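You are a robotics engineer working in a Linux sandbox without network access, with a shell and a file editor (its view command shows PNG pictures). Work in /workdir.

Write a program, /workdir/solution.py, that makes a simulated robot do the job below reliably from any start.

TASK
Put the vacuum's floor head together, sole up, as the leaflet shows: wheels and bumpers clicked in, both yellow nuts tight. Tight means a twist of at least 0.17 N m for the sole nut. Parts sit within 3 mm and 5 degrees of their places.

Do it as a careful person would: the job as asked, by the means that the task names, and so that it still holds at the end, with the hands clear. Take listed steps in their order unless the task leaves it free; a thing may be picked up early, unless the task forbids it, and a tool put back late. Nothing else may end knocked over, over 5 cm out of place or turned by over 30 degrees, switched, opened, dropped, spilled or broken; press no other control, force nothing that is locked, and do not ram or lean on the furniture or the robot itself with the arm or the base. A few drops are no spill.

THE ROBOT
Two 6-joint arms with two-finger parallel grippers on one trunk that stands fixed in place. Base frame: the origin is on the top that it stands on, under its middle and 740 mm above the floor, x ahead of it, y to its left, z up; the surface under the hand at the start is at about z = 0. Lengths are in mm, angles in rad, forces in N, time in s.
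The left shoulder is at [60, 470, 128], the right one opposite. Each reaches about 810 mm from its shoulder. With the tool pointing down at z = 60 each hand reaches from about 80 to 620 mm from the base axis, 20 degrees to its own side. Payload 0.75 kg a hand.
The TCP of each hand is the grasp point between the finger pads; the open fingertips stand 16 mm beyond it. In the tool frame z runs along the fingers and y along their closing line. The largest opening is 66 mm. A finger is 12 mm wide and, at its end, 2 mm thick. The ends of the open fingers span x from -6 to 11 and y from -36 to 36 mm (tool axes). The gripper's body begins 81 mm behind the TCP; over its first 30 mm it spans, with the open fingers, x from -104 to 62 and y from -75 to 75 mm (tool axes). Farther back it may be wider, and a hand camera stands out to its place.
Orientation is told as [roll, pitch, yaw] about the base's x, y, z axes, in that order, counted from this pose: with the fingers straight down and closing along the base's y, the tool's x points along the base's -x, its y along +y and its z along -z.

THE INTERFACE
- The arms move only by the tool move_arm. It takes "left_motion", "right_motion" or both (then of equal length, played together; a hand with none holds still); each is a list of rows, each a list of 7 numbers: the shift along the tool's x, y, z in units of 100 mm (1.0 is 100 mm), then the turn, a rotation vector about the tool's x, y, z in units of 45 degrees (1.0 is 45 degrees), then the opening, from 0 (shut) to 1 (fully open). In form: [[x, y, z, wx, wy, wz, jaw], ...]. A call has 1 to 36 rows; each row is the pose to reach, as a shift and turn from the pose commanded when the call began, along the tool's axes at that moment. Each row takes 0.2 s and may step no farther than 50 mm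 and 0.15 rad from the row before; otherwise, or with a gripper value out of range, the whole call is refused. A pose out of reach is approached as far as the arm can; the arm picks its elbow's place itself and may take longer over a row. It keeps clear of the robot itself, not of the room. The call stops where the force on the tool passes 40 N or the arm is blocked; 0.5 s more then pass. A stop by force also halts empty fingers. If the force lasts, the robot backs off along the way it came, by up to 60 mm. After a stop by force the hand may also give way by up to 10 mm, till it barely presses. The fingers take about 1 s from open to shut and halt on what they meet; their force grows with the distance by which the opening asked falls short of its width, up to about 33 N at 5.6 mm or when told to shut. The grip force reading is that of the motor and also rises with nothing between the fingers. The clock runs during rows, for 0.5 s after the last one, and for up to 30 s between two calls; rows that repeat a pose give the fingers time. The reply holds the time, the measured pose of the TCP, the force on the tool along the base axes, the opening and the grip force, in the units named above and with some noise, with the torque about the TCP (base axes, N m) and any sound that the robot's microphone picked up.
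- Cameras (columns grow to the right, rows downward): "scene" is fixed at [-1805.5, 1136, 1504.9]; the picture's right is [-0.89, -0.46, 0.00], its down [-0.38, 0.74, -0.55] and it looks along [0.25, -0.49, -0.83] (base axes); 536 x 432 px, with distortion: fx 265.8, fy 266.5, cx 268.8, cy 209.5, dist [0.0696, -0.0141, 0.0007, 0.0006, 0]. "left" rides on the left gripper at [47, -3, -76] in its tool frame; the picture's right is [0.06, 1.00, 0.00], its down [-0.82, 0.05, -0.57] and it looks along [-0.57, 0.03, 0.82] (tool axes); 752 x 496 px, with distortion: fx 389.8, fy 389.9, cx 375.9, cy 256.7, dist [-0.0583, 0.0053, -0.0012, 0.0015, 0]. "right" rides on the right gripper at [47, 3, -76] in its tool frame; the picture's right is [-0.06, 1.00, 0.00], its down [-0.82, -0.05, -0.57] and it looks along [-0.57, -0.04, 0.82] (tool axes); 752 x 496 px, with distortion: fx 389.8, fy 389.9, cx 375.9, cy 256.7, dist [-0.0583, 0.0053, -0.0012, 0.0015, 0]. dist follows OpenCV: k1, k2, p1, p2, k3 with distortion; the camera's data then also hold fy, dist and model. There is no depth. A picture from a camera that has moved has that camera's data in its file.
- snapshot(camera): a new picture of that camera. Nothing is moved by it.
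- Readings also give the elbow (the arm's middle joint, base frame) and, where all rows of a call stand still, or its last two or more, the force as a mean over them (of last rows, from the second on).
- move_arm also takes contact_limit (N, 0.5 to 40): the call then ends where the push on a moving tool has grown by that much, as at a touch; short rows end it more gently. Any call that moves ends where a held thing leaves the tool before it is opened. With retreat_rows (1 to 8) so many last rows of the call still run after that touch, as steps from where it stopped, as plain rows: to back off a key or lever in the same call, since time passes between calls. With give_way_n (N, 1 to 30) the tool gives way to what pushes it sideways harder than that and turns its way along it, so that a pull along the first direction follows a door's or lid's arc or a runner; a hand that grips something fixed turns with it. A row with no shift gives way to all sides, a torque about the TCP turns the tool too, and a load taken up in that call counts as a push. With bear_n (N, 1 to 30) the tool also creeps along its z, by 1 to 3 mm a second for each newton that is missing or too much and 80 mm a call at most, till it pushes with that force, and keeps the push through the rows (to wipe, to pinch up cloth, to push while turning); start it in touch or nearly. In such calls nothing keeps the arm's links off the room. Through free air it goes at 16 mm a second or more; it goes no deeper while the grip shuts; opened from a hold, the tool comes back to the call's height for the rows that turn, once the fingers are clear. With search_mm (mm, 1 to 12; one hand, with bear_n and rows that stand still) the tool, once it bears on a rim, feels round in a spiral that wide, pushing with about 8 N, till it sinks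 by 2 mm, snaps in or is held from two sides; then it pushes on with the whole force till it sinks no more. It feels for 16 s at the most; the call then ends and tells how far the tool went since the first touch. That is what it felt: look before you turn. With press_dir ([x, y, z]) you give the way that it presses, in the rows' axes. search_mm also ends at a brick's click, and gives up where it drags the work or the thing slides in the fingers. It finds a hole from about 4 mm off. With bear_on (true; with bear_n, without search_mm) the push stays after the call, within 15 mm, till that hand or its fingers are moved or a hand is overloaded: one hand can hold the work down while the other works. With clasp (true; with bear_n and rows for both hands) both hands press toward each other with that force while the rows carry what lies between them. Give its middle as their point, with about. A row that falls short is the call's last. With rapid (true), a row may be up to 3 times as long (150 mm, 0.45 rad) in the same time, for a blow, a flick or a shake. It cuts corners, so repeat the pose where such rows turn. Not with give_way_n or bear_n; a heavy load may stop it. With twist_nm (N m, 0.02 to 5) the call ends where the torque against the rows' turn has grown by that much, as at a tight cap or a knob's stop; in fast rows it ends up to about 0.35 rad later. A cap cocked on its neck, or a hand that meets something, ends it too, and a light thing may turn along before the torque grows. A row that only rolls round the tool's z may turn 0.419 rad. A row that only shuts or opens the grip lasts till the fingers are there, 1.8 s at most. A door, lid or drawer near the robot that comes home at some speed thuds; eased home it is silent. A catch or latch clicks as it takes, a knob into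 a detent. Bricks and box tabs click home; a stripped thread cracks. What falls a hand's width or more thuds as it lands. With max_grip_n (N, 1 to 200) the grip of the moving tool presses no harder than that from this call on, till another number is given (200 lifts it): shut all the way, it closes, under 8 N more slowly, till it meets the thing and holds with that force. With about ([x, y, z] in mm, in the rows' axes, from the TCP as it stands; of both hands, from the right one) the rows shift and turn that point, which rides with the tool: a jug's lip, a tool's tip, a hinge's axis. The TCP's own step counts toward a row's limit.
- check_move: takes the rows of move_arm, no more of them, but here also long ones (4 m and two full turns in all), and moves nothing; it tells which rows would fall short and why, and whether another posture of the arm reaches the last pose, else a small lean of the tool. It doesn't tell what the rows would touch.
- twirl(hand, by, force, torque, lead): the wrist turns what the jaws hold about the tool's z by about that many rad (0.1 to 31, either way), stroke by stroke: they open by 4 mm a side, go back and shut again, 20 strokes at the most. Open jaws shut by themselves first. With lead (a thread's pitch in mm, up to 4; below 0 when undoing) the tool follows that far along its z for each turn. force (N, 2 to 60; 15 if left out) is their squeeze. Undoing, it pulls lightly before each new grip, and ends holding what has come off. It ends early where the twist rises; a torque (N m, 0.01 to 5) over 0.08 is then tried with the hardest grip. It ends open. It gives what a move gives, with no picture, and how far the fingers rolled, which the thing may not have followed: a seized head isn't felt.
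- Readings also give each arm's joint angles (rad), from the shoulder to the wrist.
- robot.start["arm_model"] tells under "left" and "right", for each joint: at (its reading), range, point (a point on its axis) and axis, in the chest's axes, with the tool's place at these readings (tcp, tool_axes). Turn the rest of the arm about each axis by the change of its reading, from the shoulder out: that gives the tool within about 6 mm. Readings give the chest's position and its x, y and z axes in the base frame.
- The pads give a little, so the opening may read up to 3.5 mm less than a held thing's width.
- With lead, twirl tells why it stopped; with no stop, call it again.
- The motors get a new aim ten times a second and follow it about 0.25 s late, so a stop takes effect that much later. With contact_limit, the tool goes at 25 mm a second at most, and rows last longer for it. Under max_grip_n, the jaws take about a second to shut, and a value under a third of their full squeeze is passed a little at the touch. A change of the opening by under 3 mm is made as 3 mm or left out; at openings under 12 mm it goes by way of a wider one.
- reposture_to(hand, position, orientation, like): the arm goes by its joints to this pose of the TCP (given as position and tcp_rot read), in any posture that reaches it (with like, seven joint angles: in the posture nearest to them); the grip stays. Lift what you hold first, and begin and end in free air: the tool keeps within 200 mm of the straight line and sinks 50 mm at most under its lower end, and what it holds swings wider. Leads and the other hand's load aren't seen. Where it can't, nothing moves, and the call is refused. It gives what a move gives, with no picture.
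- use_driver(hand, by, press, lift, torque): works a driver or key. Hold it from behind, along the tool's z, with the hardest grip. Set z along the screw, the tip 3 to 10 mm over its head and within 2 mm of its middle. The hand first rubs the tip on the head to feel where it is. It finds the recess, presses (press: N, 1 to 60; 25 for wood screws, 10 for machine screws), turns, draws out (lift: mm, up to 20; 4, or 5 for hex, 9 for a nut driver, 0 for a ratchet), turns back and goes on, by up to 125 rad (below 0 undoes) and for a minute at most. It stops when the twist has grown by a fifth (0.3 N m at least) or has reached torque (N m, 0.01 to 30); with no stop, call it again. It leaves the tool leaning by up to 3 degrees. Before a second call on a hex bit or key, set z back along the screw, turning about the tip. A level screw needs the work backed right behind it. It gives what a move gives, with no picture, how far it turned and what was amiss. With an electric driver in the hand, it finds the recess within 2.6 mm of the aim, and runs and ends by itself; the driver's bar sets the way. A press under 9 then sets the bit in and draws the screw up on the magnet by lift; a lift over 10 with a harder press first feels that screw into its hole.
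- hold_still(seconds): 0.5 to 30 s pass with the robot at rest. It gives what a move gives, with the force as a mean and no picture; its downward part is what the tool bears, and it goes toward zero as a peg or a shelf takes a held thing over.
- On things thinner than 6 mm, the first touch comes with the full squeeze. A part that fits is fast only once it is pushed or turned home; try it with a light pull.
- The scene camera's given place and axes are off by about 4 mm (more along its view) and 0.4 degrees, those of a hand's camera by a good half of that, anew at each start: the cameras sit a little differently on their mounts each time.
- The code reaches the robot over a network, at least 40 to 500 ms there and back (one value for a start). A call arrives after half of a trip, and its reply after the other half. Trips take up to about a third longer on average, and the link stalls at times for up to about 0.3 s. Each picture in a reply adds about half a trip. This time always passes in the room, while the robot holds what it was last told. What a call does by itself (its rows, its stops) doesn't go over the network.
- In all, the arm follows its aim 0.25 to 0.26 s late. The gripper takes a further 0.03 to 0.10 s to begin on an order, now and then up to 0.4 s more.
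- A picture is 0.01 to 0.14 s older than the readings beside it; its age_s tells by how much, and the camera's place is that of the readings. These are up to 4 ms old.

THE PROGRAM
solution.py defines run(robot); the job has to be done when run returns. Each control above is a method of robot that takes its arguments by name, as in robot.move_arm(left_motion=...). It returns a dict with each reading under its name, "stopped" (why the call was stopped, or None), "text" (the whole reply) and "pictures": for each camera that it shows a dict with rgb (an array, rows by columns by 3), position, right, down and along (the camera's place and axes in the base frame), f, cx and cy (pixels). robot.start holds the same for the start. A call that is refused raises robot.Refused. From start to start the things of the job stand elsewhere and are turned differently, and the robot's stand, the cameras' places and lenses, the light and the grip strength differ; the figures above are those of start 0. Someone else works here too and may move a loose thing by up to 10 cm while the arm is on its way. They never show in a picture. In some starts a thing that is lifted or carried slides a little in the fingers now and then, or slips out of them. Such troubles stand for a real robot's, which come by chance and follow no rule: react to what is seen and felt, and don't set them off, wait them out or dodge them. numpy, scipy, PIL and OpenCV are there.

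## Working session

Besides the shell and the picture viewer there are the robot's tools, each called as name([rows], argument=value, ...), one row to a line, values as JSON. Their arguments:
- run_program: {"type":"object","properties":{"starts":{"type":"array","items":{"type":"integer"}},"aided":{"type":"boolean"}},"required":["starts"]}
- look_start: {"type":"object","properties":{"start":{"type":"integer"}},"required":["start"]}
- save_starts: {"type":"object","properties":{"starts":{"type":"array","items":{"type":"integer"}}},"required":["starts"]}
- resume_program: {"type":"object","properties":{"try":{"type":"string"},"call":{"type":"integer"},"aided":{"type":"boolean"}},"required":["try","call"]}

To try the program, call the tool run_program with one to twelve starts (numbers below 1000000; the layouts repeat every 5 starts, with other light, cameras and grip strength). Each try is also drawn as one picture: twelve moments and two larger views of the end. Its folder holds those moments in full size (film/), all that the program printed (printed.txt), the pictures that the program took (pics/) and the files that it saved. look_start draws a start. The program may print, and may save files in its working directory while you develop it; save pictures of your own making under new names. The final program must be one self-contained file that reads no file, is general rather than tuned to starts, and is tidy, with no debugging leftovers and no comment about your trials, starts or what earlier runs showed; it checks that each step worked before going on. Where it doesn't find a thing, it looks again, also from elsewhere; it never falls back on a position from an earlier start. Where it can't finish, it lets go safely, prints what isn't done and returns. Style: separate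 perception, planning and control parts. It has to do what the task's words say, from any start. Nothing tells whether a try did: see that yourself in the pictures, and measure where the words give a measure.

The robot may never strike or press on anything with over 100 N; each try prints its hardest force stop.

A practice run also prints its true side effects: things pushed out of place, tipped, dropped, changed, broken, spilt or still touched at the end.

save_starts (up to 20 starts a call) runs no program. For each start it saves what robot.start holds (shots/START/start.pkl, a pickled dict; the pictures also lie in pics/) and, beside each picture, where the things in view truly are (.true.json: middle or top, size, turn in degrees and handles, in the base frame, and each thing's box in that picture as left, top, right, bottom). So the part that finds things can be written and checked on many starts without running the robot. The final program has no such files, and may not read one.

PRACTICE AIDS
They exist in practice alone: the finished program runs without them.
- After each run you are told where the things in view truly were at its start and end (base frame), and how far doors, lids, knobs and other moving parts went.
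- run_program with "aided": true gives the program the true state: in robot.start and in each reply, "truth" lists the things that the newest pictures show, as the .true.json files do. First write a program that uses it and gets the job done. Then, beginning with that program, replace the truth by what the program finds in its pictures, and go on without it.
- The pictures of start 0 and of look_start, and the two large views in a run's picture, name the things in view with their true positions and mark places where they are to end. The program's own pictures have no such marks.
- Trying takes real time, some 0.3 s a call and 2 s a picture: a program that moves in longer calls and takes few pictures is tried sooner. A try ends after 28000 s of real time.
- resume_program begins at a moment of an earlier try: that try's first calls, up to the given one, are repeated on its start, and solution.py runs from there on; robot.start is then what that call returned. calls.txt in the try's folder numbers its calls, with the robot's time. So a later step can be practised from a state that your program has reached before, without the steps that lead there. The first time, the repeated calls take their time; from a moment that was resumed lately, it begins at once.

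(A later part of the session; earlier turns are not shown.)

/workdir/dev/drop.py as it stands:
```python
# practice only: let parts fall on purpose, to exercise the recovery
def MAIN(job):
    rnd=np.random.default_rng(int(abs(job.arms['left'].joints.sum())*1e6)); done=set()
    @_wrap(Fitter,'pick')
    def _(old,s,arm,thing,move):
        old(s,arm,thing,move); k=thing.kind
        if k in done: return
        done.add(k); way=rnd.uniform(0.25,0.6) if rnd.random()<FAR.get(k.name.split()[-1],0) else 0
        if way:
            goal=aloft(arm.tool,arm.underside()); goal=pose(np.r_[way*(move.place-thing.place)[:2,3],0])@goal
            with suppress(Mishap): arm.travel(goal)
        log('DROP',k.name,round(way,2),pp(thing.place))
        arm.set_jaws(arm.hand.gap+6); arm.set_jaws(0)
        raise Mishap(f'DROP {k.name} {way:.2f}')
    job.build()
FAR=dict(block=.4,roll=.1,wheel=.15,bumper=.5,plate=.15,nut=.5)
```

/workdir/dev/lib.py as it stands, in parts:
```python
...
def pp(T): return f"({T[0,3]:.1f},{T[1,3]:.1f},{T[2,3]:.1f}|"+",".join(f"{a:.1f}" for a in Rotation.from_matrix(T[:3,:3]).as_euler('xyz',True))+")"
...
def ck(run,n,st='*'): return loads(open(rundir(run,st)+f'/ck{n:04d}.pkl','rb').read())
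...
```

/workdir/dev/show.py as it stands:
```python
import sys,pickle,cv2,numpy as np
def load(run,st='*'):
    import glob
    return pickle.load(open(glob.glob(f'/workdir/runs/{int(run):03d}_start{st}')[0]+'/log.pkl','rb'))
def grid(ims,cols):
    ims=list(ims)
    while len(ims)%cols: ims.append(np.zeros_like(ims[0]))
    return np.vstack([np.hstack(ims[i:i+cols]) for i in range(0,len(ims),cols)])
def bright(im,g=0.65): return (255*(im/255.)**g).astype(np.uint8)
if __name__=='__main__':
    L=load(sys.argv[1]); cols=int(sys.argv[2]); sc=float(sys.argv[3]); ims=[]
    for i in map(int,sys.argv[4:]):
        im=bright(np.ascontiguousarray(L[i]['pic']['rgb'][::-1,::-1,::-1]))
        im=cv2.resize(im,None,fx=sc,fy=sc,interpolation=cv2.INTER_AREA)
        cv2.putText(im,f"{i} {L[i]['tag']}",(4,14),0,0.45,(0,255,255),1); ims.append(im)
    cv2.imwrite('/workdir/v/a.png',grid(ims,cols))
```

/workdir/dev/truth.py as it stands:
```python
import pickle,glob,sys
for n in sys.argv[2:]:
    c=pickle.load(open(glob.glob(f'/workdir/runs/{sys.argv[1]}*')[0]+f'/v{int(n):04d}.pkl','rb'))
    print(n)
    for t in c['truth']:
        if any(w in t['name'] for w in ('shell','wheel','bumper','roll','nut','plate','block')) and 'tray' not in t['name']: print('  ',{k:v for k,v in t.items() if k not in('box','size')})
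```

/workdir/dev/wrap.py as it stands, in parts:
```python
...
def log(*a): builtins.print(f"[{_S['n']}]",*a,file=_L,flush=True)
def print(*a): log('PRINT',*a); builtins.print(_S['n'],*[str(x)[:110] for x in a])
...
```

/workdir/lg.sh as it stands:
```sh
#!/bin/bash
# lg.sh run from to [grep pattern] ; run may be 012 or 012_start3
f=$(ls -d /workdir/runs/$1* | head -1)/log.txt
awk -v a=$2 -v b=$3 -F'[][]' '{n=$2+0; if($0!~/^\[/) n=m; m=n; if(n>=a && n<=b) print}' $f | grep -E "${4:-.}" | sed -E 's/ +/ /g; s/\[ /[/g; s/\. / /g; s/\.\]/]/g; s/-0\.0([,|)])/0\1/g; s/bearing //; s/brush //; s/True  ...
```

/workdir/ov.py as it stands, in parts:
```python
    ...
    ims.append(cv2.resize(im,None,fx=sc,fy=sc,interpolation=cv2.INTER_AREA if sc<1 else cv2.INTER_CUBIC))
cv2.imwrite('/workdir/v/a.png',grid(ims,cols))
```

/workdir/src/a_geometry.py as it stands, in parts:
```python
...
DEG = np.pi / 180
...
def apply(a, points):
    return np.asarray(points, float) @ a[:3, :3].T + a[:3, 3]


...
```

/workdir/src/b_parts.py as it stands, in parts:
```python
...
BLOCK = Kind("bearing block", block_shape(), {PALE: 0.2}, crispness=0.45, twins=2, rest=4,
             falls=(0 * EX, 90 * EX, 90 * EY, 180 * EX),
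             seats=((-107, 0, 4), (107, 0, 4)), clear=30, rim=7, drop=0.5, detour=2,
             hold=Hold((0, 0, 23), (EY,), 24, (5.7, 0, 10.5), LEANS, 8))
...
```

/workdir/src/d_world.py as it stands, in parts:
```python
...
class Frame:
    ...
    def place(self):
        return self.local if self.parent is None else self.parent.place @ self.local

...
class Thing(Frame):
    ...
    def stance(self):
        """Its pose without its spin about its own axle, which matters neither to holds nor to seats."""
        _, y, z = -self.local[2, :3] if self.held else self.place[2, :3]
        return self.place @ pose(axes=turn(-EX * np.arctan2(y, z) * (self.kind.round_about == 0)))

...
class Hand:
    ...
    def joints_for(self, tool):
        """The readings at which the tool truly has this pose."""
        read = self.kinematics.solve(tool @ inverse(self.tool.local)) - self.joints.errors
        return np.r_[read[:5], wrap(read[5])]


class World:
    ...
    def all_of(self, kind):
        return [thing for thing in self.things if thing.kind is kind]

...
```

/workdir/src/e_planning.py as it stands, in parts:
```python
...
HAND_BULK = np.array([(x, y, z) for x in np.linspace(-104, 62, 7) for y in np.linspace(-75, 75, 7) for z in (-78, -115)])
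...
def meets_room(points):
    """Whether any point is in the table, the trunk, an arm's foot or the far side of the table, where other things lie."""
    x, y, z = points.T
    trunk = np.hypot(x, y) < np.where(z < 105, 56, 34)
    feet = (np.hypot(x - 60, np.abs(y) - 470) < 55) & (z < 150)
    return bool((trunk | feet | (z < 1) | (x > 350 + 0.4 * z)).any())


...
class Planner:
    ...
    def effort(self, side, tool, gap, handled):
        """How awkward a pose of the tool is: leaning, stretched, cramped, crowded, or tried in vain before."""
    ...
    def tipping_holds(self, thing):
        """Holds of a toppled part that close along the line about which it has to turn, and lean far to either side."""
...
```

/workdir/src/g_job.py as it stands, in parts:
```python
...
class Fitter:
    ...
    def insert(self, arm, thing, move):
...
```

```bash
cd /workdir
for s in 24 26 27 30 31 32; do echo "== $s"; ./lg.sh 026_start$s 55 135 'DROP|discover|options|choose|track bearing' 200 | awk 'NR<=9'; done
```

```text
== 24
[55] DROP block 0.46 (89.4,205.2,60.9|0.0,0.3,99.5)
[57] PRINT Trying again, as DROP block 0.46.
[63] track block [1.23, 1.24] (36.7,330.3,2.8|-0.1,0.1,89.2) d [-0.07 0.12 -0.4 -0.06 0.06 -0.12]
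[63] discover block [0.08, 0.13, 0.06, 0.09, 0.01, 0.08, 0.07, 0.13, 0.02, 0.09, 0.1, 0, 0.77, 0.67, 0.15, 0.55, 0.08, 0.65, 0.4, 0.36, 0.07, 0.03, 0.33, 0.25, 0.63, 0.12, 0.57, 0.02, 0.12, 0.36] ['(-
[66] discover block [0.25, 0.2, 0.27, 0.0, 0.2, 0.2, 0.34, 0.16, 0.27, 0.31, 0.18, 0.22, 0.51, 0.75, 0.41, 0.31, 0.75, 0.48, 0.94, 0.8, 0.59, 0.33, 0.3, 0.26, 0.53, 0.44, 0.51, 0.37, 0.25, 0.38] ['(34
[66] options [0.34 0.58 0.88 1.99 3.61 6.54]
[68] choose left 0.34 (-7.1,0.0,32.6|180.0,-8.0,0.0) (-107.0,0.0,4.0|0.0,0.0,180.0) seat
[71] track block [1.37, 1.38] (37.8,330.1,4.4|-0.1,0.4,89.4) d [-0.53 -1.07 1.53 0.05 0.25 0.2 ]
[74] track block [1.24, 1.26] (37.8,330.1,4.2|-0.1,0.1,89.6) d [0.34 -0.19 -0.51 -0.07 -0.02 0.2 ]
== 26
[56] DROP block 0.32 (76.2,238.1,59.8|0.1,0.4,96.8)
[58] PRINT Trying again, as DROP block 0.32.
[64] track block [1.25, 1.25] (42.7,330.8,3.2|-0.5,-0.3,86.3) d [0.04 0.05 -0.4 -0.17 0.05 -0.09]
[64] discover block [0.5, 0.56, 0.79, 0.13, 0.14, 0.08, 0.71, 0.93, 0.71, 0.53, 0.56, 0.1, 1.0, 1.1, 1.13, 0.89, 1.01, 1.3, 1.37, 0.86, 1.4, 0.27, 0.71, 0.42, 0.9, 0.92, 0.86, 0.72, 0.19, 0.13] ['(73.
[64] options []
[67] options []
[70] options []
[73] options []
[76] options []
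== 27
[61] track block [1.18, 1.18] (36.2,329.9,2.5|-0.6,-0.3,86.5) d [-0 0.25 -0.32 -0.03 -0.01 0.06]
[61] discover block [0.05, 0.12, 0.22, 0.13, 0.07, 0.15, 0.1, 0.68, 0.11, 0.35, 0.11, 0.68, 0.93, 0.82, 0.12, 0.36, 0.28, 0.19, 0.24, 0.48, 0.47, 0.29, 0.34, 0.21, 0.22, 0.77, 0.07, 0.24, 0.22, 0.22] 
[61] options [0.53 3.53 6.77 7.92 8.19 8.56]
[63] choose left 0.53 (-5.7,0.0,33.5|180.0,0.0,0.0) (-107.0,0.0,4.0|0.0,0.0,180.0) seat
[66] track block [1.33, 1.36] (37.3,329.4,4.2|-0.4,0.1,86.6) d [-0.09 -1.33 1.34 0.09 0.41 0.13]
[69] track block [1.21, 1.27] (37.4,329.3,4.3|-0.2,0,86.7) d [-0.2 -0.41 0.08 -0.06 -0.1 0.18]
[76] track block [1.45, 1.47] (6.1,0.1,34.0|-180.0,0.5,0.1) d [0.1 -0.12 -0.39 -0.05 -0.46 -0.03]
[79] track block [1.36, 1.38] (6.1,0.1,34.1|179.9,0.8,0.1) d [0.08 -0.04 -0.17 -0.11 -0.25 0.05]
[83] track block [1.45, 1.47] (6.2,0.1,34.1|179.9,0.7,0.1) d [0.08 -0.05 0 -0.07 0.08 0.01]
== 30
[56] PRINT Trying again, as DROP block 0.44.
[66] track block [0.55, 0.55] (39.5,329.0,3.6|0.4,0,87.6) d [-0.07 -0.34 0.06 0.09 -0.04 -0.26]
[66] discover block [] [] 0.1s
[69] track block [1.1, 1.12] (39.3,329.2,3.5|0.3,0.1,87.5) d [0.07 0.16 -0.07 0.01 0.11 -0.06]
[69] discover block [0.21, 0.28, 0.22, 0.16, 0.11, 0.18, 0.38, 0.23, 0.49, 0.08, 0.01, 0.33, 0.77, 0.39, 0.75, 0.45, 0.61, 0.21, 0.27, 0.28, 0.4, 0.33, 0.44, 0.41, 0.41, 0.5, 0.49, 0.43, 0.28, 0.43] [
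[72] discover block [0.04, 0.09, 0.09, 0.48, 0.19, 0.24, 0.05, 0.12, 0.17, 0.25, 0.23, 0.43, 0.21, 0.01, 0.03, 0.58, 0.45, 0.06, 0.29, 0.26, 0.1, 0, 0.2, 0.17, 0.06, 0, 0.03, 0.55, 0.27, 0.22] [] 8.9s
[75] track block [1.21, 1.23] (40.0,329.2,4.1|0.1,-0.2,87.6) d [-0.14 -0.67 0.43 -0.23 -0.32 0.09]
[75] track block False [0.12, 0.22] (-45.1,376.3,14.3|99.3,-39.5,-180.0) d [0 0 0 0 0 0]
[75] discover block [0, 0.04, 0.01, 0.03, 0.02, 0.07, 0.0, 0.01, 0.04, 0.08, 0.01, 0.13, 0.02, 0.06, 0.02, 0, 0.01, 0, 0.01, 0.01, 0.05, 0.01, 0.01, 0, 0.01, 0.01, 0.02, 0.16, 0.23, 0.04] [] 8.3s
== 31
[57] DROP block 0 (44.3,285.7,33.8|0.1,0.2,96.1)
[59] PRINT Trying again, as DROP block 0.00.
[66] track block [1.12, 1.12] (42.4,331.0,3.2|-0.5,-0.4,86.3) d [0.05 0.05 -0.5 -0.16 0.04 -0.01]
[66] discover block [0.1, 0.04, 0.12, 0.08, 0.04, 0.13, 0.26, 0.05, 0.04, 0.4, 0.79, 0.47, 0.81, 0.08, 0.74, 0.71, 0.69, 0.33, 0.37, 0.19, 0.41, 0.65, 0.09, 0.34, 0.1, 0.69, 0.06, 0.06, 0.18, 0.21] ['
[69] track block [1.18, 1.18] (42.6,331.0,3.2|-0.5,-0.4,86.3) d [0.01 0.3 0.16 0.03 0.02 0.05]
[69] track block [0.76, 0.79] (-48.4,354.7,11.9|99.3,-37.6,179.6) d [-0.47 -2.59 1.28 7.37 0.21 2.6 ]
[69] discover block [1.17, 1.11, 1.11, 0.19, 0.1, 0.35, 1.2, 0.46, 1.21, 0.74, 1.14, 0.91, 1.26, 1.28, 0.24, 1.1, 0.45, 0.63, 0.53, 0.54, 0.39, 0.59, 0.32, 0.57, 1.2, 1.18, 1.13, 1.16, 1.18, 1.08] ['(
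[69] options []
[72] options []
== 32
[56] DROP block 0.29 (68.7,237.6,59.3|-0.4,0.1,96.7)
[58] PRINT Trying again, as DROP block 0.29.
[64] track block [1.17, 1.17] (36.2,330.3,2.6|-0.8,-0.3,86.5) d [0 0.12 -0.35 -0.12 -0.06 -0.11]
[64] discover block [] [] 0.3s
[67] discover block [] [] 0.2s
[70] track block [1.11, 1.12] (36.6,330.2,3.0|-1.0,-0.3,86.5) d [-0.27 0.37 0.5 -0.05 -0.01 0.13]
[70] discover block [0.63, 0.58, 0.53, 0.21, 0.39, 0.23, 0.83, 0.66, 0.57, 0.39, 0.42, 0.68, 0.39, 1.13, 0.91, 0.76, 1.03, 0.85, 0.77, 1.48, 0.74, 1.01, 0.56, 0.9, 1.04, 1.06, 0.92, 0.74, 0.72, 0.41] 
[70] options []
[73] options []
```

```bash
cd /workdir && ./lg.sh 026_start25 1104 1135 'PRINT|discover|options|choose|track nut|left the|gap 2[0-9]' 220 | head -30; python3 dev/truth.py 026_start26 63 | head
```

```text
[1104] move r 6 t=2070 [189.6 -47.2 71.2] F [2 9 1] Tz 0.08 gap 22.8 29.2 
[1104] PRINT Trying again, as the nut doesn't go in.
[1105] move r 7 t=2073 [189.1 -47.3 88.5] F [1 3 -2] Tz 0.03 gap 22.8 29.9 
[1107] move r 15 t=2077 [227 -314.7 171.6] F [4 3 -2] Tz -0.01 gap 22.8 29.9 
[1110] options [0 0.01 0.01 0.03 0.04 0.07]
[1113] choose right 0.0 (1.7,1.1,25.8|-179.9,-1.5,-141.5) (52.0,65.0,25.0|0.0,0.0,120.0) seat
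[1115] move r 15 t=2093 [188.1 -52.8 91 ] F [2 5 2] Tz 0.02 gap 0.0 23.6 stopped in row 10 (right hand): the held thing left the tool; the commanded pose is now the measured one
[1115] PRINT Trying again, as the right arm: stopped in row 10 (right hand): the held thing left the tool; the commanded pose is now the measured one.
[1123] discover nut [0.87, 0.79, 0.98, 0.89, 0.69, 0.75, 0.76, 0.72, 0.74, 0.67, 0.73, 0.72, 0.74, 0.71, 0.71, 0.72] ['(280.3,-60.9,0.5|-5.5,-3.1,0)'] 1.8s
[1123] options [0.07 0.08 0.09 0.1 0.1 0.1 ]
[1125] choose right 0.07 (0.0,1.0,20.5|180.0,0.0,-90.0) (52.0,65.0,25.0|0.0,0.0,60.0) seat
[1128] track nut [0.96, 0.93] (280.5,-61.3,-1.4|-2.1,-0.5,-1.2) d [0.02 -0.52 -2.17 3.26 2.72 -1.03]
[1131] track nut [1.14, 1.23] (280.5,-60.6,-1.0|0.0,0.0,-2.3) d [0.24 0.61 0.69 -0 0.05 -0.33]
[1135] move r 2 t=2131 [279.5 -56.8 25.2] F [4 3 0] Tz 0.05 gap 23.8 29.7 Traceback (most recent call last):
  File "/workdir/dev/truth.py", line 3, in <module>
    c=pickle.load(open(glob.glob(f'/workdir/runs/{sys.argv[1]}*')[0]+f'/v{int(n):04d}.pkl','rb'))
                  ~~~~^^^^^^^^^^^^^^^^^^^^^^^^^^^^^^^^^^^^^^^^^^^^^^^^^^^^^^^^^^^^^^^^^^^^^^^^^^
FileNotFoundError: [Errno 2] No such file or directory: '/workdir/runs/026_start26/v0063.pkl'
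```

```bash
cd /workdir && cat > dev/ovm.py <<'EOF'
# ovm.py RUN cols scale st:n st:n ...
import sys,glob,cv2,numpy as np
sys.path.insert(0,'/workdir/dev'); from show import grid
cols=int(sys.argv[2]); sc=float(sys.argv[3].rstrip('c')); ims=[]
for a in sys.argv[4:]:
    st,n=a.split(':'); im=cv2.imread(f'/workdir/runs/{sys.argv[1]}_start{st}/o{int(n):04d}.jpg')
    if sys.argv[3].endswith('c'): im=im[176:,176:576].copy()
    cv2.putText(im,a,(100,22),0,.8,(0,255,255),2)
    ims.append(cv2.resize(im,None,fx=sc,fy=sc,interpolation=cv2.INTER_AREA if sc<1 else cv2.INTER_CUBIC))
cv2.imwrite('/workdir/v/a.png',grid(ims,cols))
EOF
python3 dev/ovm.py 026 3 0.7 26:64 31:69 32:70 27:61 24:63 24:66; for s in 24 27 30; do echo == $s; ./lg.sh 026_start$s 55 135 'discover|options' 500 | sed -E 's/\[([0-9.-]+, )+[0-9.-]+\]/[..]/' | head -12; done
```

```text
== 24
[63] discover block [..] ['(-51.8,349.8,13.4|92.2,-36.4,179.3)'] 7.1s
[66] discover block [..] ['(340.7,165.7,8.8|93.1,45.9,157.7)'] 13.7s
[66] options [0.34 0.58 0.88 1.99 3.61 6.54]
[94] options []
[98] options []
[101] options []
[104] options []
[107] options []
[110] options []
[113] options []
[116] options []
[119] options []
== 27
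[61] discover block [..] ['(-44.7,356.7,14.5|92.2,-34.8,179.8)'] 7.0s
[61] options [0.53 3.53 6.77 7.92 8.19 8.56]
[88] options []
[92] options []
[95] options []
[98] options []
[101] options []
[104] options []
[107] options []
[110] options []
[113] options []
[116] options []
== 30
[66] discover block [] [] 0.1s
[69] discover block [..] ['(-45.4,376.2,14.5|99.2,-39.6,-179.9)'] 14.8s
[72] discover block [..] [] 8.9s
[75] discover block [..] [] 8.3s
[78] discover block [] [] 0.2s
[81] discover block [..] [] 5.3s
[84] discover block [..] [] 3.7s
[87] discover block [..] [] 4.5s
[90] discover block [..] [] 1.9s
[93] discover block [] [] 0.1s
[96] discover block [] [] 0.1s
[99] discover block [] [] 0.1s
```

View /workdir/v/a.png

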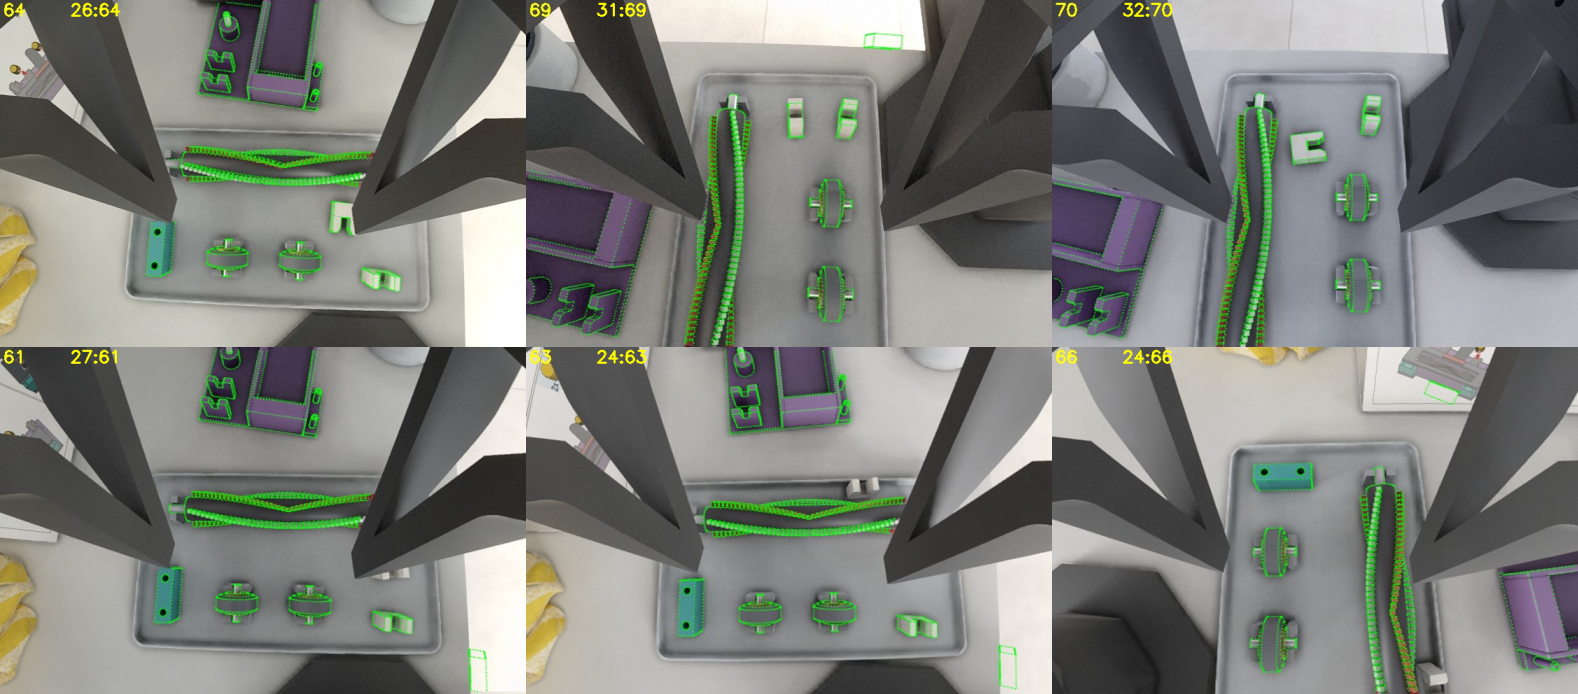

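```bash
cd /workdir && f() { ./lg.sh $1 $2 $3 "$4" 400 | sed -E 's/\[([0-9.-]+, ){6,}[0-9.-]+\]/[..]/' | cut -c1-170; }; f 026_start23 470 590 'DROP|discover|choose|track nut|DIP' | head -40; echo; f 026_start29 330 425 'DROP|discover|choose|track bumper|DIP|stopped' | head -50
```

```text
[471] track nut [1.34, 1.34] (205.4,-335.1,3.1|0.1,-1.7,-1.4) d [0.06 0.27 0.7 0.19 0.32 0.33]
[474] track nut [1.45, 1.45] (205.1,-335.0,3.5|0.0,-0.2,-1.8) d [-0.01 0.16 0.45 -0.06 -0.06 -0.94]
[481] DROP nut 0 (205.8,-335.2,33.7|0.3,-0.3,-1.6)
[483] PRINT Trying again, as DROP nut 0.00.
[494] track nut [1.1, 1.1] (125.7,-324.8,2.3|-0.8,0.5,0.5) d [-0.21 0.1 -0.21 -0.08 0.26 0.3 ]
[494] discover nut [..] ['(236.4,-349.6,3.5|-0.4,-0.1,0.2)'] 3.2s
[496] choose right 0.0 (0.9,0.5,20.5|-180.0,0.0,-150.0) (52.0,65.0,25.0|0.0,0.0,150.0) seat
[499] track nut [1.29, 1.3] (235.9,-349.2,4.7|0.2,-0.9,0.0) d [-0.67 0.34 1.2 0.59 -0.73 -0.13]
[502] track nut [1.42, 1.44] (235.7,-349.2,4.4|0.0,-0.1,0.8) d [-0.21 -0 -0.37 0.06 -0.15 0.93]
[523] track nut [0.27, 1.45] (-3.7,0.2,22.1|-177.9,1.6,-149.9) d [7.62 1.72 1.33 2.36 -2.38 0.12]
[525] track nut [1.58, 1.58] (-3.9,0.1,22.3|-177.9,1.7,-150.2) d [0.19 0.01 -0.18 0.02 -0.1 0.35]
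[529] DIP nut right [-0.36, 0.43, 2.17] [0.29, -0.1, 1.09]
[530] track nut [1.53, 1.55] (-4.1,0,22.3|-177.8,2.2,-150.4) d [0.19 0.02 0.04 0.11 -0.53 0.25]
[533] track nut [1.53, 1.56] (-4.1,0,22.2|-177.7,2.6,-150.8) d [0.08 0.03 0.04 0.11 -0.36 0.31]
[539] DIP nut right [-0.44, 0.36, 1.84] [-0.24, -0.4, 1.03]
[540] track nut [1.5, 1.61] (-4.2,0.0,22.2|-177.5,2.8,-150.2) d [0.04 0.04 0.06 0.19 -0.29 -0.52]
[543] track nut [1.56, 1.64] (-4.2,0,22.1|-177.4,3.1,-150.5) d [0.05 -0 0.06 0.09 -0.31 0.31]
[560] DIP nut right [0.47, -1.37, 0.46] [0.1, -1.17, 0.69]
[561] track nut [1.52, 1.6] (-4.3,0,22.0|-177.3,3.4,-150.8) d [0.02 0.02 0.07 0.1 -0.29 0.31]
[564] track nut [1.53, 1.57] (-4.3,0.0,21.9|-177.3,3.7,-151.1) d [0 0.03 0.07 0.07 -0.22 0.31]
[572] DIP nut right [-0.22, -0.1, 2.85] [0.24, -0.22, 0.57]
[573] track nut [1.61, 1.66] (-4.3,0.0,21.9|-177.1,3.9,-150.6) d [0.01 0.03 0.08 0.15 -0.2 -0.47]
[576] track nut [1.58, 1.59] (-4.3,0.0,21.8|-177.1,4.1,-150.9) d [0.01 -0.01 0.06 0.08 -0.18 0.3 ]
[582] DIP nut right [-0.48, 0.55, 3.41] [-0.83, 0.67, 1.01]
[583] track nut [1.57, 1.6] (-4.3,0,21.7|-177.0,4.3,-151.2) d [0.06 -0 0.07 0.04 -0.24 0.27]
[586] track nut [1.57, 1.63] (-4.3,0,21.7|-176.9,4.4,-150.7) d [-0.01 0.02 0.07 0.15 -0.13 -0.45]

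[332] DROP bumper 0.33 (199.4,252.4,60.1|-0.4,0.2,93.9)
[334] PRINT Trying again, as DROP bumper 0.33.
[340] discover bumper [..] ['(167.2,247.7,9.0|86.7,2.5,97.7)'] 1.9s
[342] choose left 7.88 (-0.4,9.8,22.2|-180.0,54.7,92.5) (308.1,-78.9,1.5|10.7,0.5,57.5) TABLE
[345] track bumper [1.35, 1.36] (166.9,247.8,10.6|89.6,0.9,98.0) d [0.03 1.64 -0.35 2.95 0.18 1.61]
[348] track bumper [1.15, 1.22] (166.9,247.8,10.5|90.3,0,97.9) d [-0.02 -0.05 0.08 0.58 -0.03 0.07]
[355] track bumper [1.14, 1.18] (12.2,0.8,21.3|-126.1,-2.2,91.3) d [1.13 0.12 -0.44 -0.82 0.12 -0.03]
[361] track bumper [0.92, 1.25] (307.4,-80.6,-1.5|0.7,-0.1,58.2) d [-0.32 -0.28 -2.98 -9.87 -1.1 0.71]
[363] choose left 3.29 (0.0,7.0,28.5|180.0,-24.0,-90.0) (-105.0,-37.8,8.0|0.0,0.0,0.0) seat
[367] track bumper [1.3, 1.31] (306.9,-80.4,-1.1|0.6,0.1,57.9) d [0.04 0.72 0.57 -0.08 0.17 -0.27]
[370] track bumper [1.32, 1.34] (307.0,-80.5,-0.7|0.1,0.1,57.9) d [-0.2 -0.02 0.69 -0.02 -0.01 -0.05]
[382] track bumper [1.19, 1.26] (-5.4,-0.5,29.3|-156.0,0.2,-89.9) d [-0.43 0.1 -0.49 -0.01 -0.12 0.02]
[384] track bumper [1.23, 1.29] (-5.5,-0.4,29.5|-155.9,0.3,-89.9) d [-0.05 0.02 -0.25 0.06 -0.07 -0.04]
[389] DIP bumper left [0.75, -0.01, 2.97] [-0.03, -0.75, -1.61]
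[390] track bumper [1.22, 1.3] (-5.6,-0.4,29.6|-155.9,0.3,-89.9) d [-0.01 0.02 -0.12 0.03 -0.01 0.02]
[393] track bumper [1.21, 1.29] (-5.6,-0.4,29.7|-155.9,0.3,-89.9) d [-0.01 0.01 -0.1 0.02 -0 0.01]
[403] DIP bumper left [0.53, -0.05, 2.12] [-0.28, -0.13, -3.84]
[404] track bumper [1.37, 1.39] (-5.6,-0.2,29.6|-155.9,0.3,-89.8) d [-0.21 -0.01 0.12 0.02 -0.06 -0.05]
[409] track bumper [1.3, 1.31] (-105.1,-38.4,7.5|0.0,0.3,0.0) d [0.28 -0.49 -0.5 0.16 -0.13 -0.19]
[410] choose left 0.0 (3.5,0,40.5|180.0,0.0,180.0) (-105.0,-37.8,8.0|0.0,0.0,0.0) seat
[422] move l 7 t=817 [108.3 100 49.7] F [1 1 1] Tz -0.07 gap 0.0 0.2 stops so far: 1, the hardest at 40 N | stopped in row 4 (left hand): the force on the tool passed its
[422] PRINT Trying again, as the left arm: stopped in row 4 (left hand): the force on the tool passed its limit at 40 N (the readings are from after the stop); the comman
```

```bash
cd /workdir && python3 dev/ovm.py 026 4 1c 23:474 23:502 23:525 23:540 29:345 29:361 29:409 21:$(./lg.sh 026_start21 330 400 'track bumper.*\(-10[45]' | head -1 | sed -E 's/^\[([0-9]+)\].*/\1/'); ./lg.sh 026_start23 502 523 'move' 150 | tail -8;  ./lg.sh 026_start29 416 423 'move' 120
```

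```text
[514] move r 4 t=901 [239.5 -347.5 27.8] F [-3 -2 15] Tz -0.06 gap 36.1 0.1 
[515] move r 4 t=902 [239.5 -347.4 27.8] F [-4 -2 16] Tz -0.06 gap 36.1 0.1 
[516] move r 4 t=904 [239.6 -347.4 27.8] F [-4 -2 20] Tz -0.06 gap 36.1 0.1 
[517] move r 4 t=905 [239.7 -347.4 27.8] F [-5 -1 20] Tz -0.02 gap 35.7 0.1 
[518] move r 4 t=907 [239.8 -347.4 27.8] F [-4 0 17] Tz -0.06 gap 35.7 0.0 
[519] move r 2 t=908 [240.8 -349.2 27.8] F [0 -2 12] Tz 0.1 gap 22.8 31.0 
[520] move r 9 t=911 [240.1 -349.2 57.5] F [2 -0 1] Tz -0.02 gap 22.8 30.7 
[522] move r 19 t=915 [224.3 -29 67.7] F [-2 -7 -6] Tz -0.03 gap 22.8 31.0 
[416] move l 7 t=806 [107.7 99.1 49.9] F [-1 -6 1] Tz 0.02 gap 0.0 25.3 
[417] move l 7 t=808 [107.6 99.1 49.8] F [2 -13 16] Tz -0.06 gap 0.0 24.8 
[418] move l 7 t=810 [107.6 99.2 49.8] F [2 -10 17] Tz -0.05 gap 0.0 24.9 
[419] move l 7 t=812 [107.6 99.4 49.7] F [3 -13 25] Tz -0.08 gap 0.0 25.0 
[420] move l 7 t=814 [107.5 99.6 49.6] F [2 -14 28] Tz -0.15 gap 0.0 25.3 
[421] move l 7 t=816 [107.7 99.7 49.4] F [2 -12 29] Tz -0.11 gap 0.0 25.5 
[422] move l 7 t=817 [108.3 100 49.7] F [1 1 1] Tz -0.07 gap 0.0 0.2 stops so far: 1, the hardest at 40 N | stopped in r
[423] move l 9 t=819 [106.7 100.5 75.3] F [-0 -3 -2] Tz 0.02 gap 0.0 0.0 stops so far: 1, the hardest at 40 N
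```

View /workdir/v/a.png

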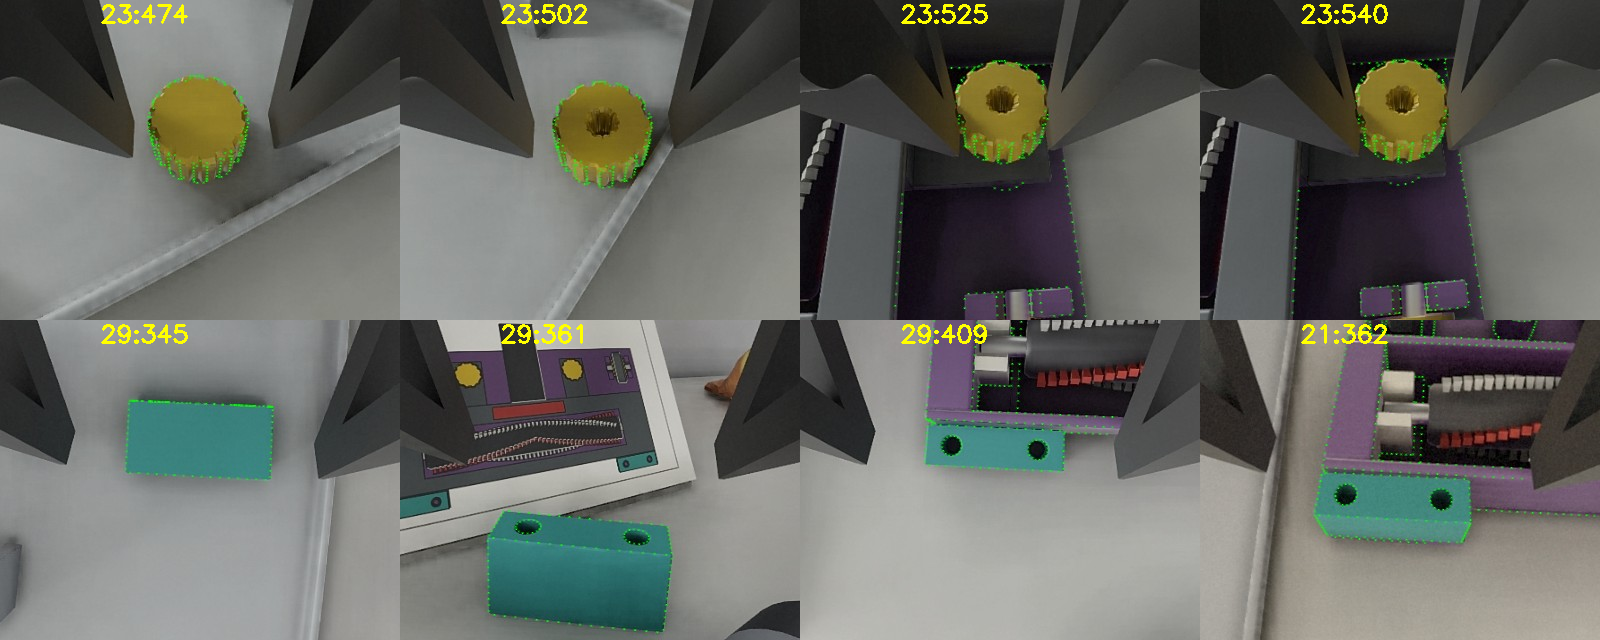

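```bash
cd /workdir && f() { ./lg.sh $1 $2 $3 "$4" 400 | sed -E 's/\[([0-9.-]+, ){6,}[0-9.-]+\]/[..]/' | cut -c1-170; }; f 026_start28 126 208 "DROP|discover.*'|choose|track roll|options|PRINT" | head -20; f 026_start28 193 201 move; cat > /tmp/t1.py <<'EOF'
exec(open('/workdir/dev/lib.py').read())
import collections
job=ck(26,98,26); W=job.world; P=job.planner
for t in W.all_of(BLOCK): print(pp(t.place),t.merit)
t=[t for t in W.all_of(BLOCK) if t.place[2,2]<.5][0]
for h in P.tipping_holds(t):
    if h.side=='left':
        tool=t.stance@h.hold; hand=W.hands['left']; q=hand.joints_for(tool); b=apply(tool,HAND_BULK)
        print(pp(tool),(q/DEG).round(),meets_room(b),b[:,2].min().round(),P.effort('left',tool,30,t))
EOF
python3 /tmp/t1.py
```

```text
[128] DROP roll 0.48 (150.9,141.2,75.9|0.2,0,-1.6)
[130] PRINT Trying again, as DROP roll 0.48.
[142] discover roll [..] ['(45.3,145.6,14.8|123.6,15.9,-178.3)'] 24.4s
[142] options [0.27 0.33 0.47 0.5 0.55 0.58]
[144] choose left 0.27 (0.7,0.0,12.7|180.0,8.0,180.0) (0.0,0.0,22.0|0.0,0.0,0.0) seat
[201] PRINT Trying again, as something is in the way of the left hand.
[207] options []
[207] PRINT Trying again, as neither hand gets there.
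[193] move l 6 t=490 [173.3 29.6 45.2] F [-0 1 -5] Tz -0.07 gap 29.7 32.8 
[194] move l 7 t=492 [177 26.9 66.3] F [2 -1 10] Tz -0.01 gap 29.7 32.9 
[196] move l 4 t=498 [179.5 25.5 68.8] F [-1 1 16] Tz 0.59 gap 29.7 32.8 
[197] move l 4 t=499 [176.9 25.9 68.4] F [-3 2 15] Tz 0.3 gap 29.7 33.0 
[198] move l 4 t=501 [178 25.8 68.8] F [-0 3 16] Tz -0.07 gap 29.7 32.5 
[199] move l 4 t=503 [177.3 25.9 68 ] F [-3 5 14] Tz 0.23 gap 29.7 33.0 
[200] move l 4 t=504 [177 26.2 68.1] F [-4 2 12] Tz 0.01 gap 29.7 32.9 
[201] move l 4 t=506 [178.5 25.9 68.4] F [1 0 18] Tz 0.12 gap 29.7 33.3 
(42.8,330.9,3.3|-0.6,-0.3,86.3) 1.2453227791268822
(73.3,262.7,8.6|120.7,88.6,-152.8) 1.350527226674748
(74.6,284.1,23.4|180.0,48.0,86.5) [ -58.  -22.  170. -110.   28.  136.] False 30.0 inf
(74.6,283.3,23.8|180.0,44.0,86.5) [-64. -25. 167. -97.  20. 117.] False 37.0 inf
(74.5,282.5,24.0|180.0,40.0,86.5) [-69. -26. 165. -77.  16.  93.] False 44.0 inf
(74.4,280.8,24.3|180.0,32.0,86.5) [-76. -24. 159. -35.  17.  46.] False 58.0 4.853877104602698
(73.7,268.9,21.7|180.0,-24.0,86.5) [-88.  15. 122.   2.  67.   2.] False 51.0 1.0000261342479886
(73.7,268.2,21.4|180.0,-28.0,86.5) [-88.  18. 120.   2.  71.   1.] False 41.0 1.3611287650354
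(73.6,267.6,21.1|180.0,-32.0,86.5) [-88.  21. 117.   2.  74.   1.] False 32.0 inf
(73.6,267.0,20.7|180.0,-36.0,86.5) [-89.  24. 115.   2.  77.   1.] False 23.0 inf
(73.8,270.2,23.4|-180.0,48.0,-93.5) [ -89.   31.  109.    3.   87. -180.] False 30.0 inf
(73.8,271.0,23.8|-180.0,44.0,-93.5) [ -89.   28.  112.    3.   84. -179.] False 37.0 inf
(73.9,271.8,24.0|-180.0,40.0,-93.5) [ -89.   25.  114.    3.   81. -179.] False 44.0 inf
(74.0,273.5,24.3|-180.0,32.0,-93.5) [ -88.   19.  118.    2.   74. -179.] False 58.0 inf
(74.7,285.4,21.7|-180.0,-24.0,-93.5) [ -79.  -21.  155.  -15.   23. -155.] True 51.0 inf
(74.8,286.1,21.4|-180.0,-28.0,-93.5) [ -77.  -23.  158.  -23.   20. -146.] True 41.0 inf
(74.8,286.7,21.1|-180.0,-32.0,-93.5) [ -74.  -25.  161.  -37.   17. -131.] True 32.0 inf
(74.8,287.3,20.7|-180.0,-36.0,-93.5) [ -71.  -26.  163.  -56.   16. -109.] True 23.0 inf
```

```bash
cd /workdir && cat > lf.sh <<'EOF'
#!/bin/bash
./lg.sh $1 $2 $3 "$4" 600 | sed -E 's/\[([0-9.-]+, ){6,}[0-9.-]+\]/[..]/' | cut -c1-${5:-170}
EOF
chmod +x lf.sh; ./lf.sh 026_start28 142 208 "track (brush|shell)|DIP|PRINT" | head -30; python3 dev/ovm.py 026 3 0.7 28:142 28:147 28:$(./lg.sh 026_start28 193 201 'track brush' | head -1 | sed -E 's/^\[([0-9]+)\].*/\1/')
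```

```text
[142] track shell [0.69, 0.71] (172.7,36.1,0|0,0,-103.2) d [-0.31 -0.14 -0.52 -0.03 0.11 -0.06]
[147] track roll [..] (45.3,145.5,14.7|123.7,15.8,-178.5) d [-0.02 -0.13 -0.16 0.21 -0.14 0.21]
[150] track roll [0.45, 0.48] (45.1,145.5,14.9|123.8,15.7,-178.5) d [0.36 0.41 -0.28 0.11 -0.04 -0.02]
[156] track shell [1.03, 1.04] (172.7,36.3,0|0,0,-103.2) d [-0.5 -0.45 -0.48 -0.27 0.02 -0.13]
[156] track roll [0.51, 0.52, 0.53] (2.2,0.4,12.1|-55.2,-7.5,179.5) d [0.13 0.07 -0.45 0.93 0.59 0.23]
[158] track shell [1.02, 1.02] (172.7,36.2,0|0,0,-103.2) d [0.15 0.16 0.11 -0.02 -0.09 0 ]
[158] track roll [0.17, 0.5, 0.53] (6.3,0,11.6|-53.5,-11.7,-179.6) d [-4.14 0.21 0.32 1.79 -3.13 -2.85]
[160] DIP roll left [0.65, 0.39, 2.79] [-1.07, -0.33, -6.6]
[161] track shell [0.95, 0.96] (172.8,36.4,0|0,0,-103.2) d [-0.33 -0.09 -0.16 -0.08 0.05 0.02]
[161] track roll [0.29, 0.18, 0.53] (9.8,0.1,9.9|-51.3,-19.3,-179.2) d [-3.78 0.73 -0.66 2.3 -4.91 -5.86]
[164] track shell [1.01, 1.01] (172.8,36.4,0|0,0,-103.2) d [0.19 0.05 -0.03 -0.06 0.04 -0.07]
[164] track roll [0.33, 0.51, 0.52] (9.7,0.1,9.6|-51.9,-22.6,-179.3) d [-0.04 0.18 -0.2 -0.6 -1.98 -2.62]
[167] DIP roll left [0.14, 0.02, 2.05] [-1.82, -0.91, -8.05]
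[168] track shell [0.95, 0.95] (172.7,36.6,0|0,0,-103.2) d [-0.19 -0.27 -0.41 -0.09 0.01 0.03]
[168] track roll [0.29, 0.47, 0.39] (13.0,0.0,7.0|-49.9,-31.0,-179.2) d [-4.02 0.98 -0.59 2.05 -5.35 -6.44]
[171] track shell [0.98, 0.98] (172.8,36.5,0|0,0,-103.2) d [0.18 0.28 0 -0.03 -0.02 -0.03]
[171] track roll [0.34, 0.47, 0.52] (12.3,-0.1,6.5|-50.9,-33.1,-179.5) d [0.36 0.63 -0.41 -1.11 -1.19 -1.79]
[182] DIP roll left [0.6, 0.37, 2.71] [-1.4, 0.41, -6.93]
[183] track shell [..] (173.1,36.3,0|0,0,-103.2) d [0.31 0.68 0.25 0.07 -0.18 -0.02]
[183] track roll [0.31, 0.54, 0.43] (15.2,0.1,2.9|-47.1,-41.5,-179.4) d [-4.39 1.02 -1.01 3.77 -5.55 -6.3 ]
[186] track shell [0.98, 0.99] (173.2,36.3,0|0,0,-103.2) d [-0.13 0.04 -0.49 -0.11 -0.02 0.13]
[186] track roll [0.33, 0.47, 0.48] (14.9,-0.1,0.5|-49.0,-41.6,180.0) d [-1.41 1.59 -1.19 -2.32 0.31 -0.35]
[191] DIP roll left [0.76, 0.17, 2.28] [-1.14, -0.62, -6.68]
[192] track shell [..] (172.8,36.4,0|0,0,-103.3) d [-0.05 -0.53 -0.03 0.03 0.01 -0.1 ]
[192] track roll [0.26, 0.58, 0.53] (14.0,0.5,1.5|-46.3,-50.4,179.5) d [1.28 -0.5 -0.43 2.4 -5.76 -6.75]
[195] track shell [0.83, 0.85, 0.1, 0.05, 0.05] (172.9,36.4,0|0,0,-103.3) d [0.1 0.23 -0.28 -0.07 -0.03 -0.17]
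[195] track roll [0.52, 0.59, 0.58] (13.6,0.3,1.4|-46.7,-51.0,-179.9) d [0.21 0.44 -0.1 0.06 -0.65 -0.16]
[201] PRINT Trying again, as something is in the way of the left hand.
[207] track shell [1.01, 1.01] (173.1,36.5,0|0,0,-103.3) d [-0.11 -1.16 0.15 -0.42 -0.05 0.11]
[207] track shell [1.02, 1.02] (173.1,36.4,0|0,-0.1,-103.3) d [0 -0.04 0.06 -0.07 -0.02 0 ]
```

View /workdir/v/a.png

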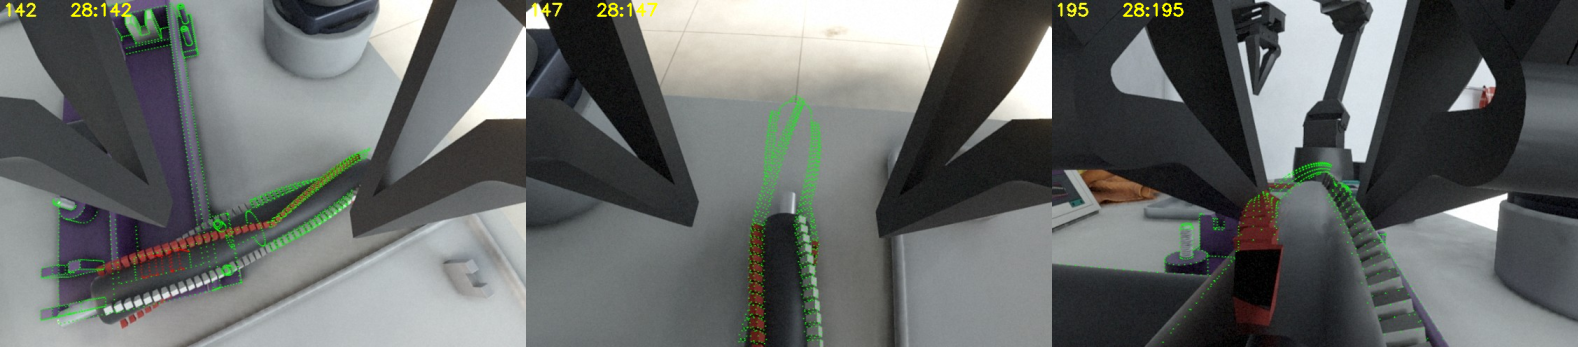

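```bash
cd /workdir && cat > /tmp/t2.py <<'EOF'
import glob,re,collections,numpy as np
A=collections.defaultdict(list); B=collections.defaultdict(list); C=collections.defaultdict(list); S=collections.Counter()
for d in sorted(glob.glob('runs/02[3456]_*')):
    st=None; L=open(d+'/log.txt').read().split('\n')
    for i,l in enumerate(L):
        if 'choose' in l: st=0
        m=re.match(r'\[(\d+)\] +track (.+?) (True|False) \[(.*?)\]',l)
        if m and st is not None and m[2]!='shell':
            x=max(map(float,m[4].split(','))); 
            if st<3: [A,B,C][st][m[2]].append(x)
            st+=1
        elif m and st==0: st=None
        if 'heard: snap' in l:
            k=0
            while re.search(r'move . 7 ',L[i-k]): k+=1
            S[k]+=1
for D in A,B,C:
    for k,v in D.items(): print(k,len(v),sorted(v)[:7],np.median(v))
    print()
print(S)
EOF
python3 /tmp/t2.py
```

```text
bearing block 77 [1.07, 1.14, 1.15, 1.15, 1.16, 1.17, 1.17] 1.3
brush roll 32 [0.51, 0.8, 1.33, 1.34, 1.35, 1.37, 1.37] 1.42
wheel 53 [0.92, 1.0, 1.01, 1.01, 1.03, 1.03, 1.03] 1.15
bumper 56 [1.05, 1.05, 1.05, 1.06, 1.07, 1.07, 1.08] 1.18
sole plate 28 [1.0, 1.0, 1.01, 1.03, 1.04, 1.04, 1.07] 1.12
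nut 62 [0.95, 0.96, 1.0, 1.0, 1.01, 1.04, 1.04] 1.1549999999999998

bearing block 76 [0.52, 0.53, 0.61, 0.98, 0.98, 0.98, 1.0] 1.21
brush roll 31 [0.48, 0.67, 1.3, 1.32, 1.32, 1.32, 1.34] 1.38
wheel 53 [1.15, 1.19, 1.2, 1.22, 1.23, 1.24, 1.24] 1.37
bumper 55 [0.85, 1.05, 1.07, 1.09, 1.09, 1.1, 1.11] 1.18
sole plate 33 [0.82, 0.88, 0.9, 0.9, 0.98, 1.05, 1.05] 1.14
nut 60 [0.9, 0.95, 1.14, 1.15, 1.15, 1.2, 1.21] 1.3250000000000002

bearing block 67 [0.43, 0.53, 0.59, 0.61, 0.68, 0.71, 0.89] 1.46
brush roll 25 [0.53, 1.3, 1.31, 1.32, 1.33, 1.35, 1.37] 1.41
wheel 49 [0.98, 1.51, 1.55, 1.56, 1.57, 1.57, 1.61] 1.68
bumper 59 [1.07, 1.09, 1.1, 1.11, 1.11, 1.13, 1.13] 1.27
sole plate 51 [0.52, 0.54, 0.54, 0.55, 0.55, 0.55, 0.58] 0.91
nut 57 [0.69, 0.77, 1.07, 1.1, 1.11, 1.12, 1.13] 1.36

Counter({4: 26, 3: 24, 2: 23, 5: 14, 1: 5, 0: 2})
```

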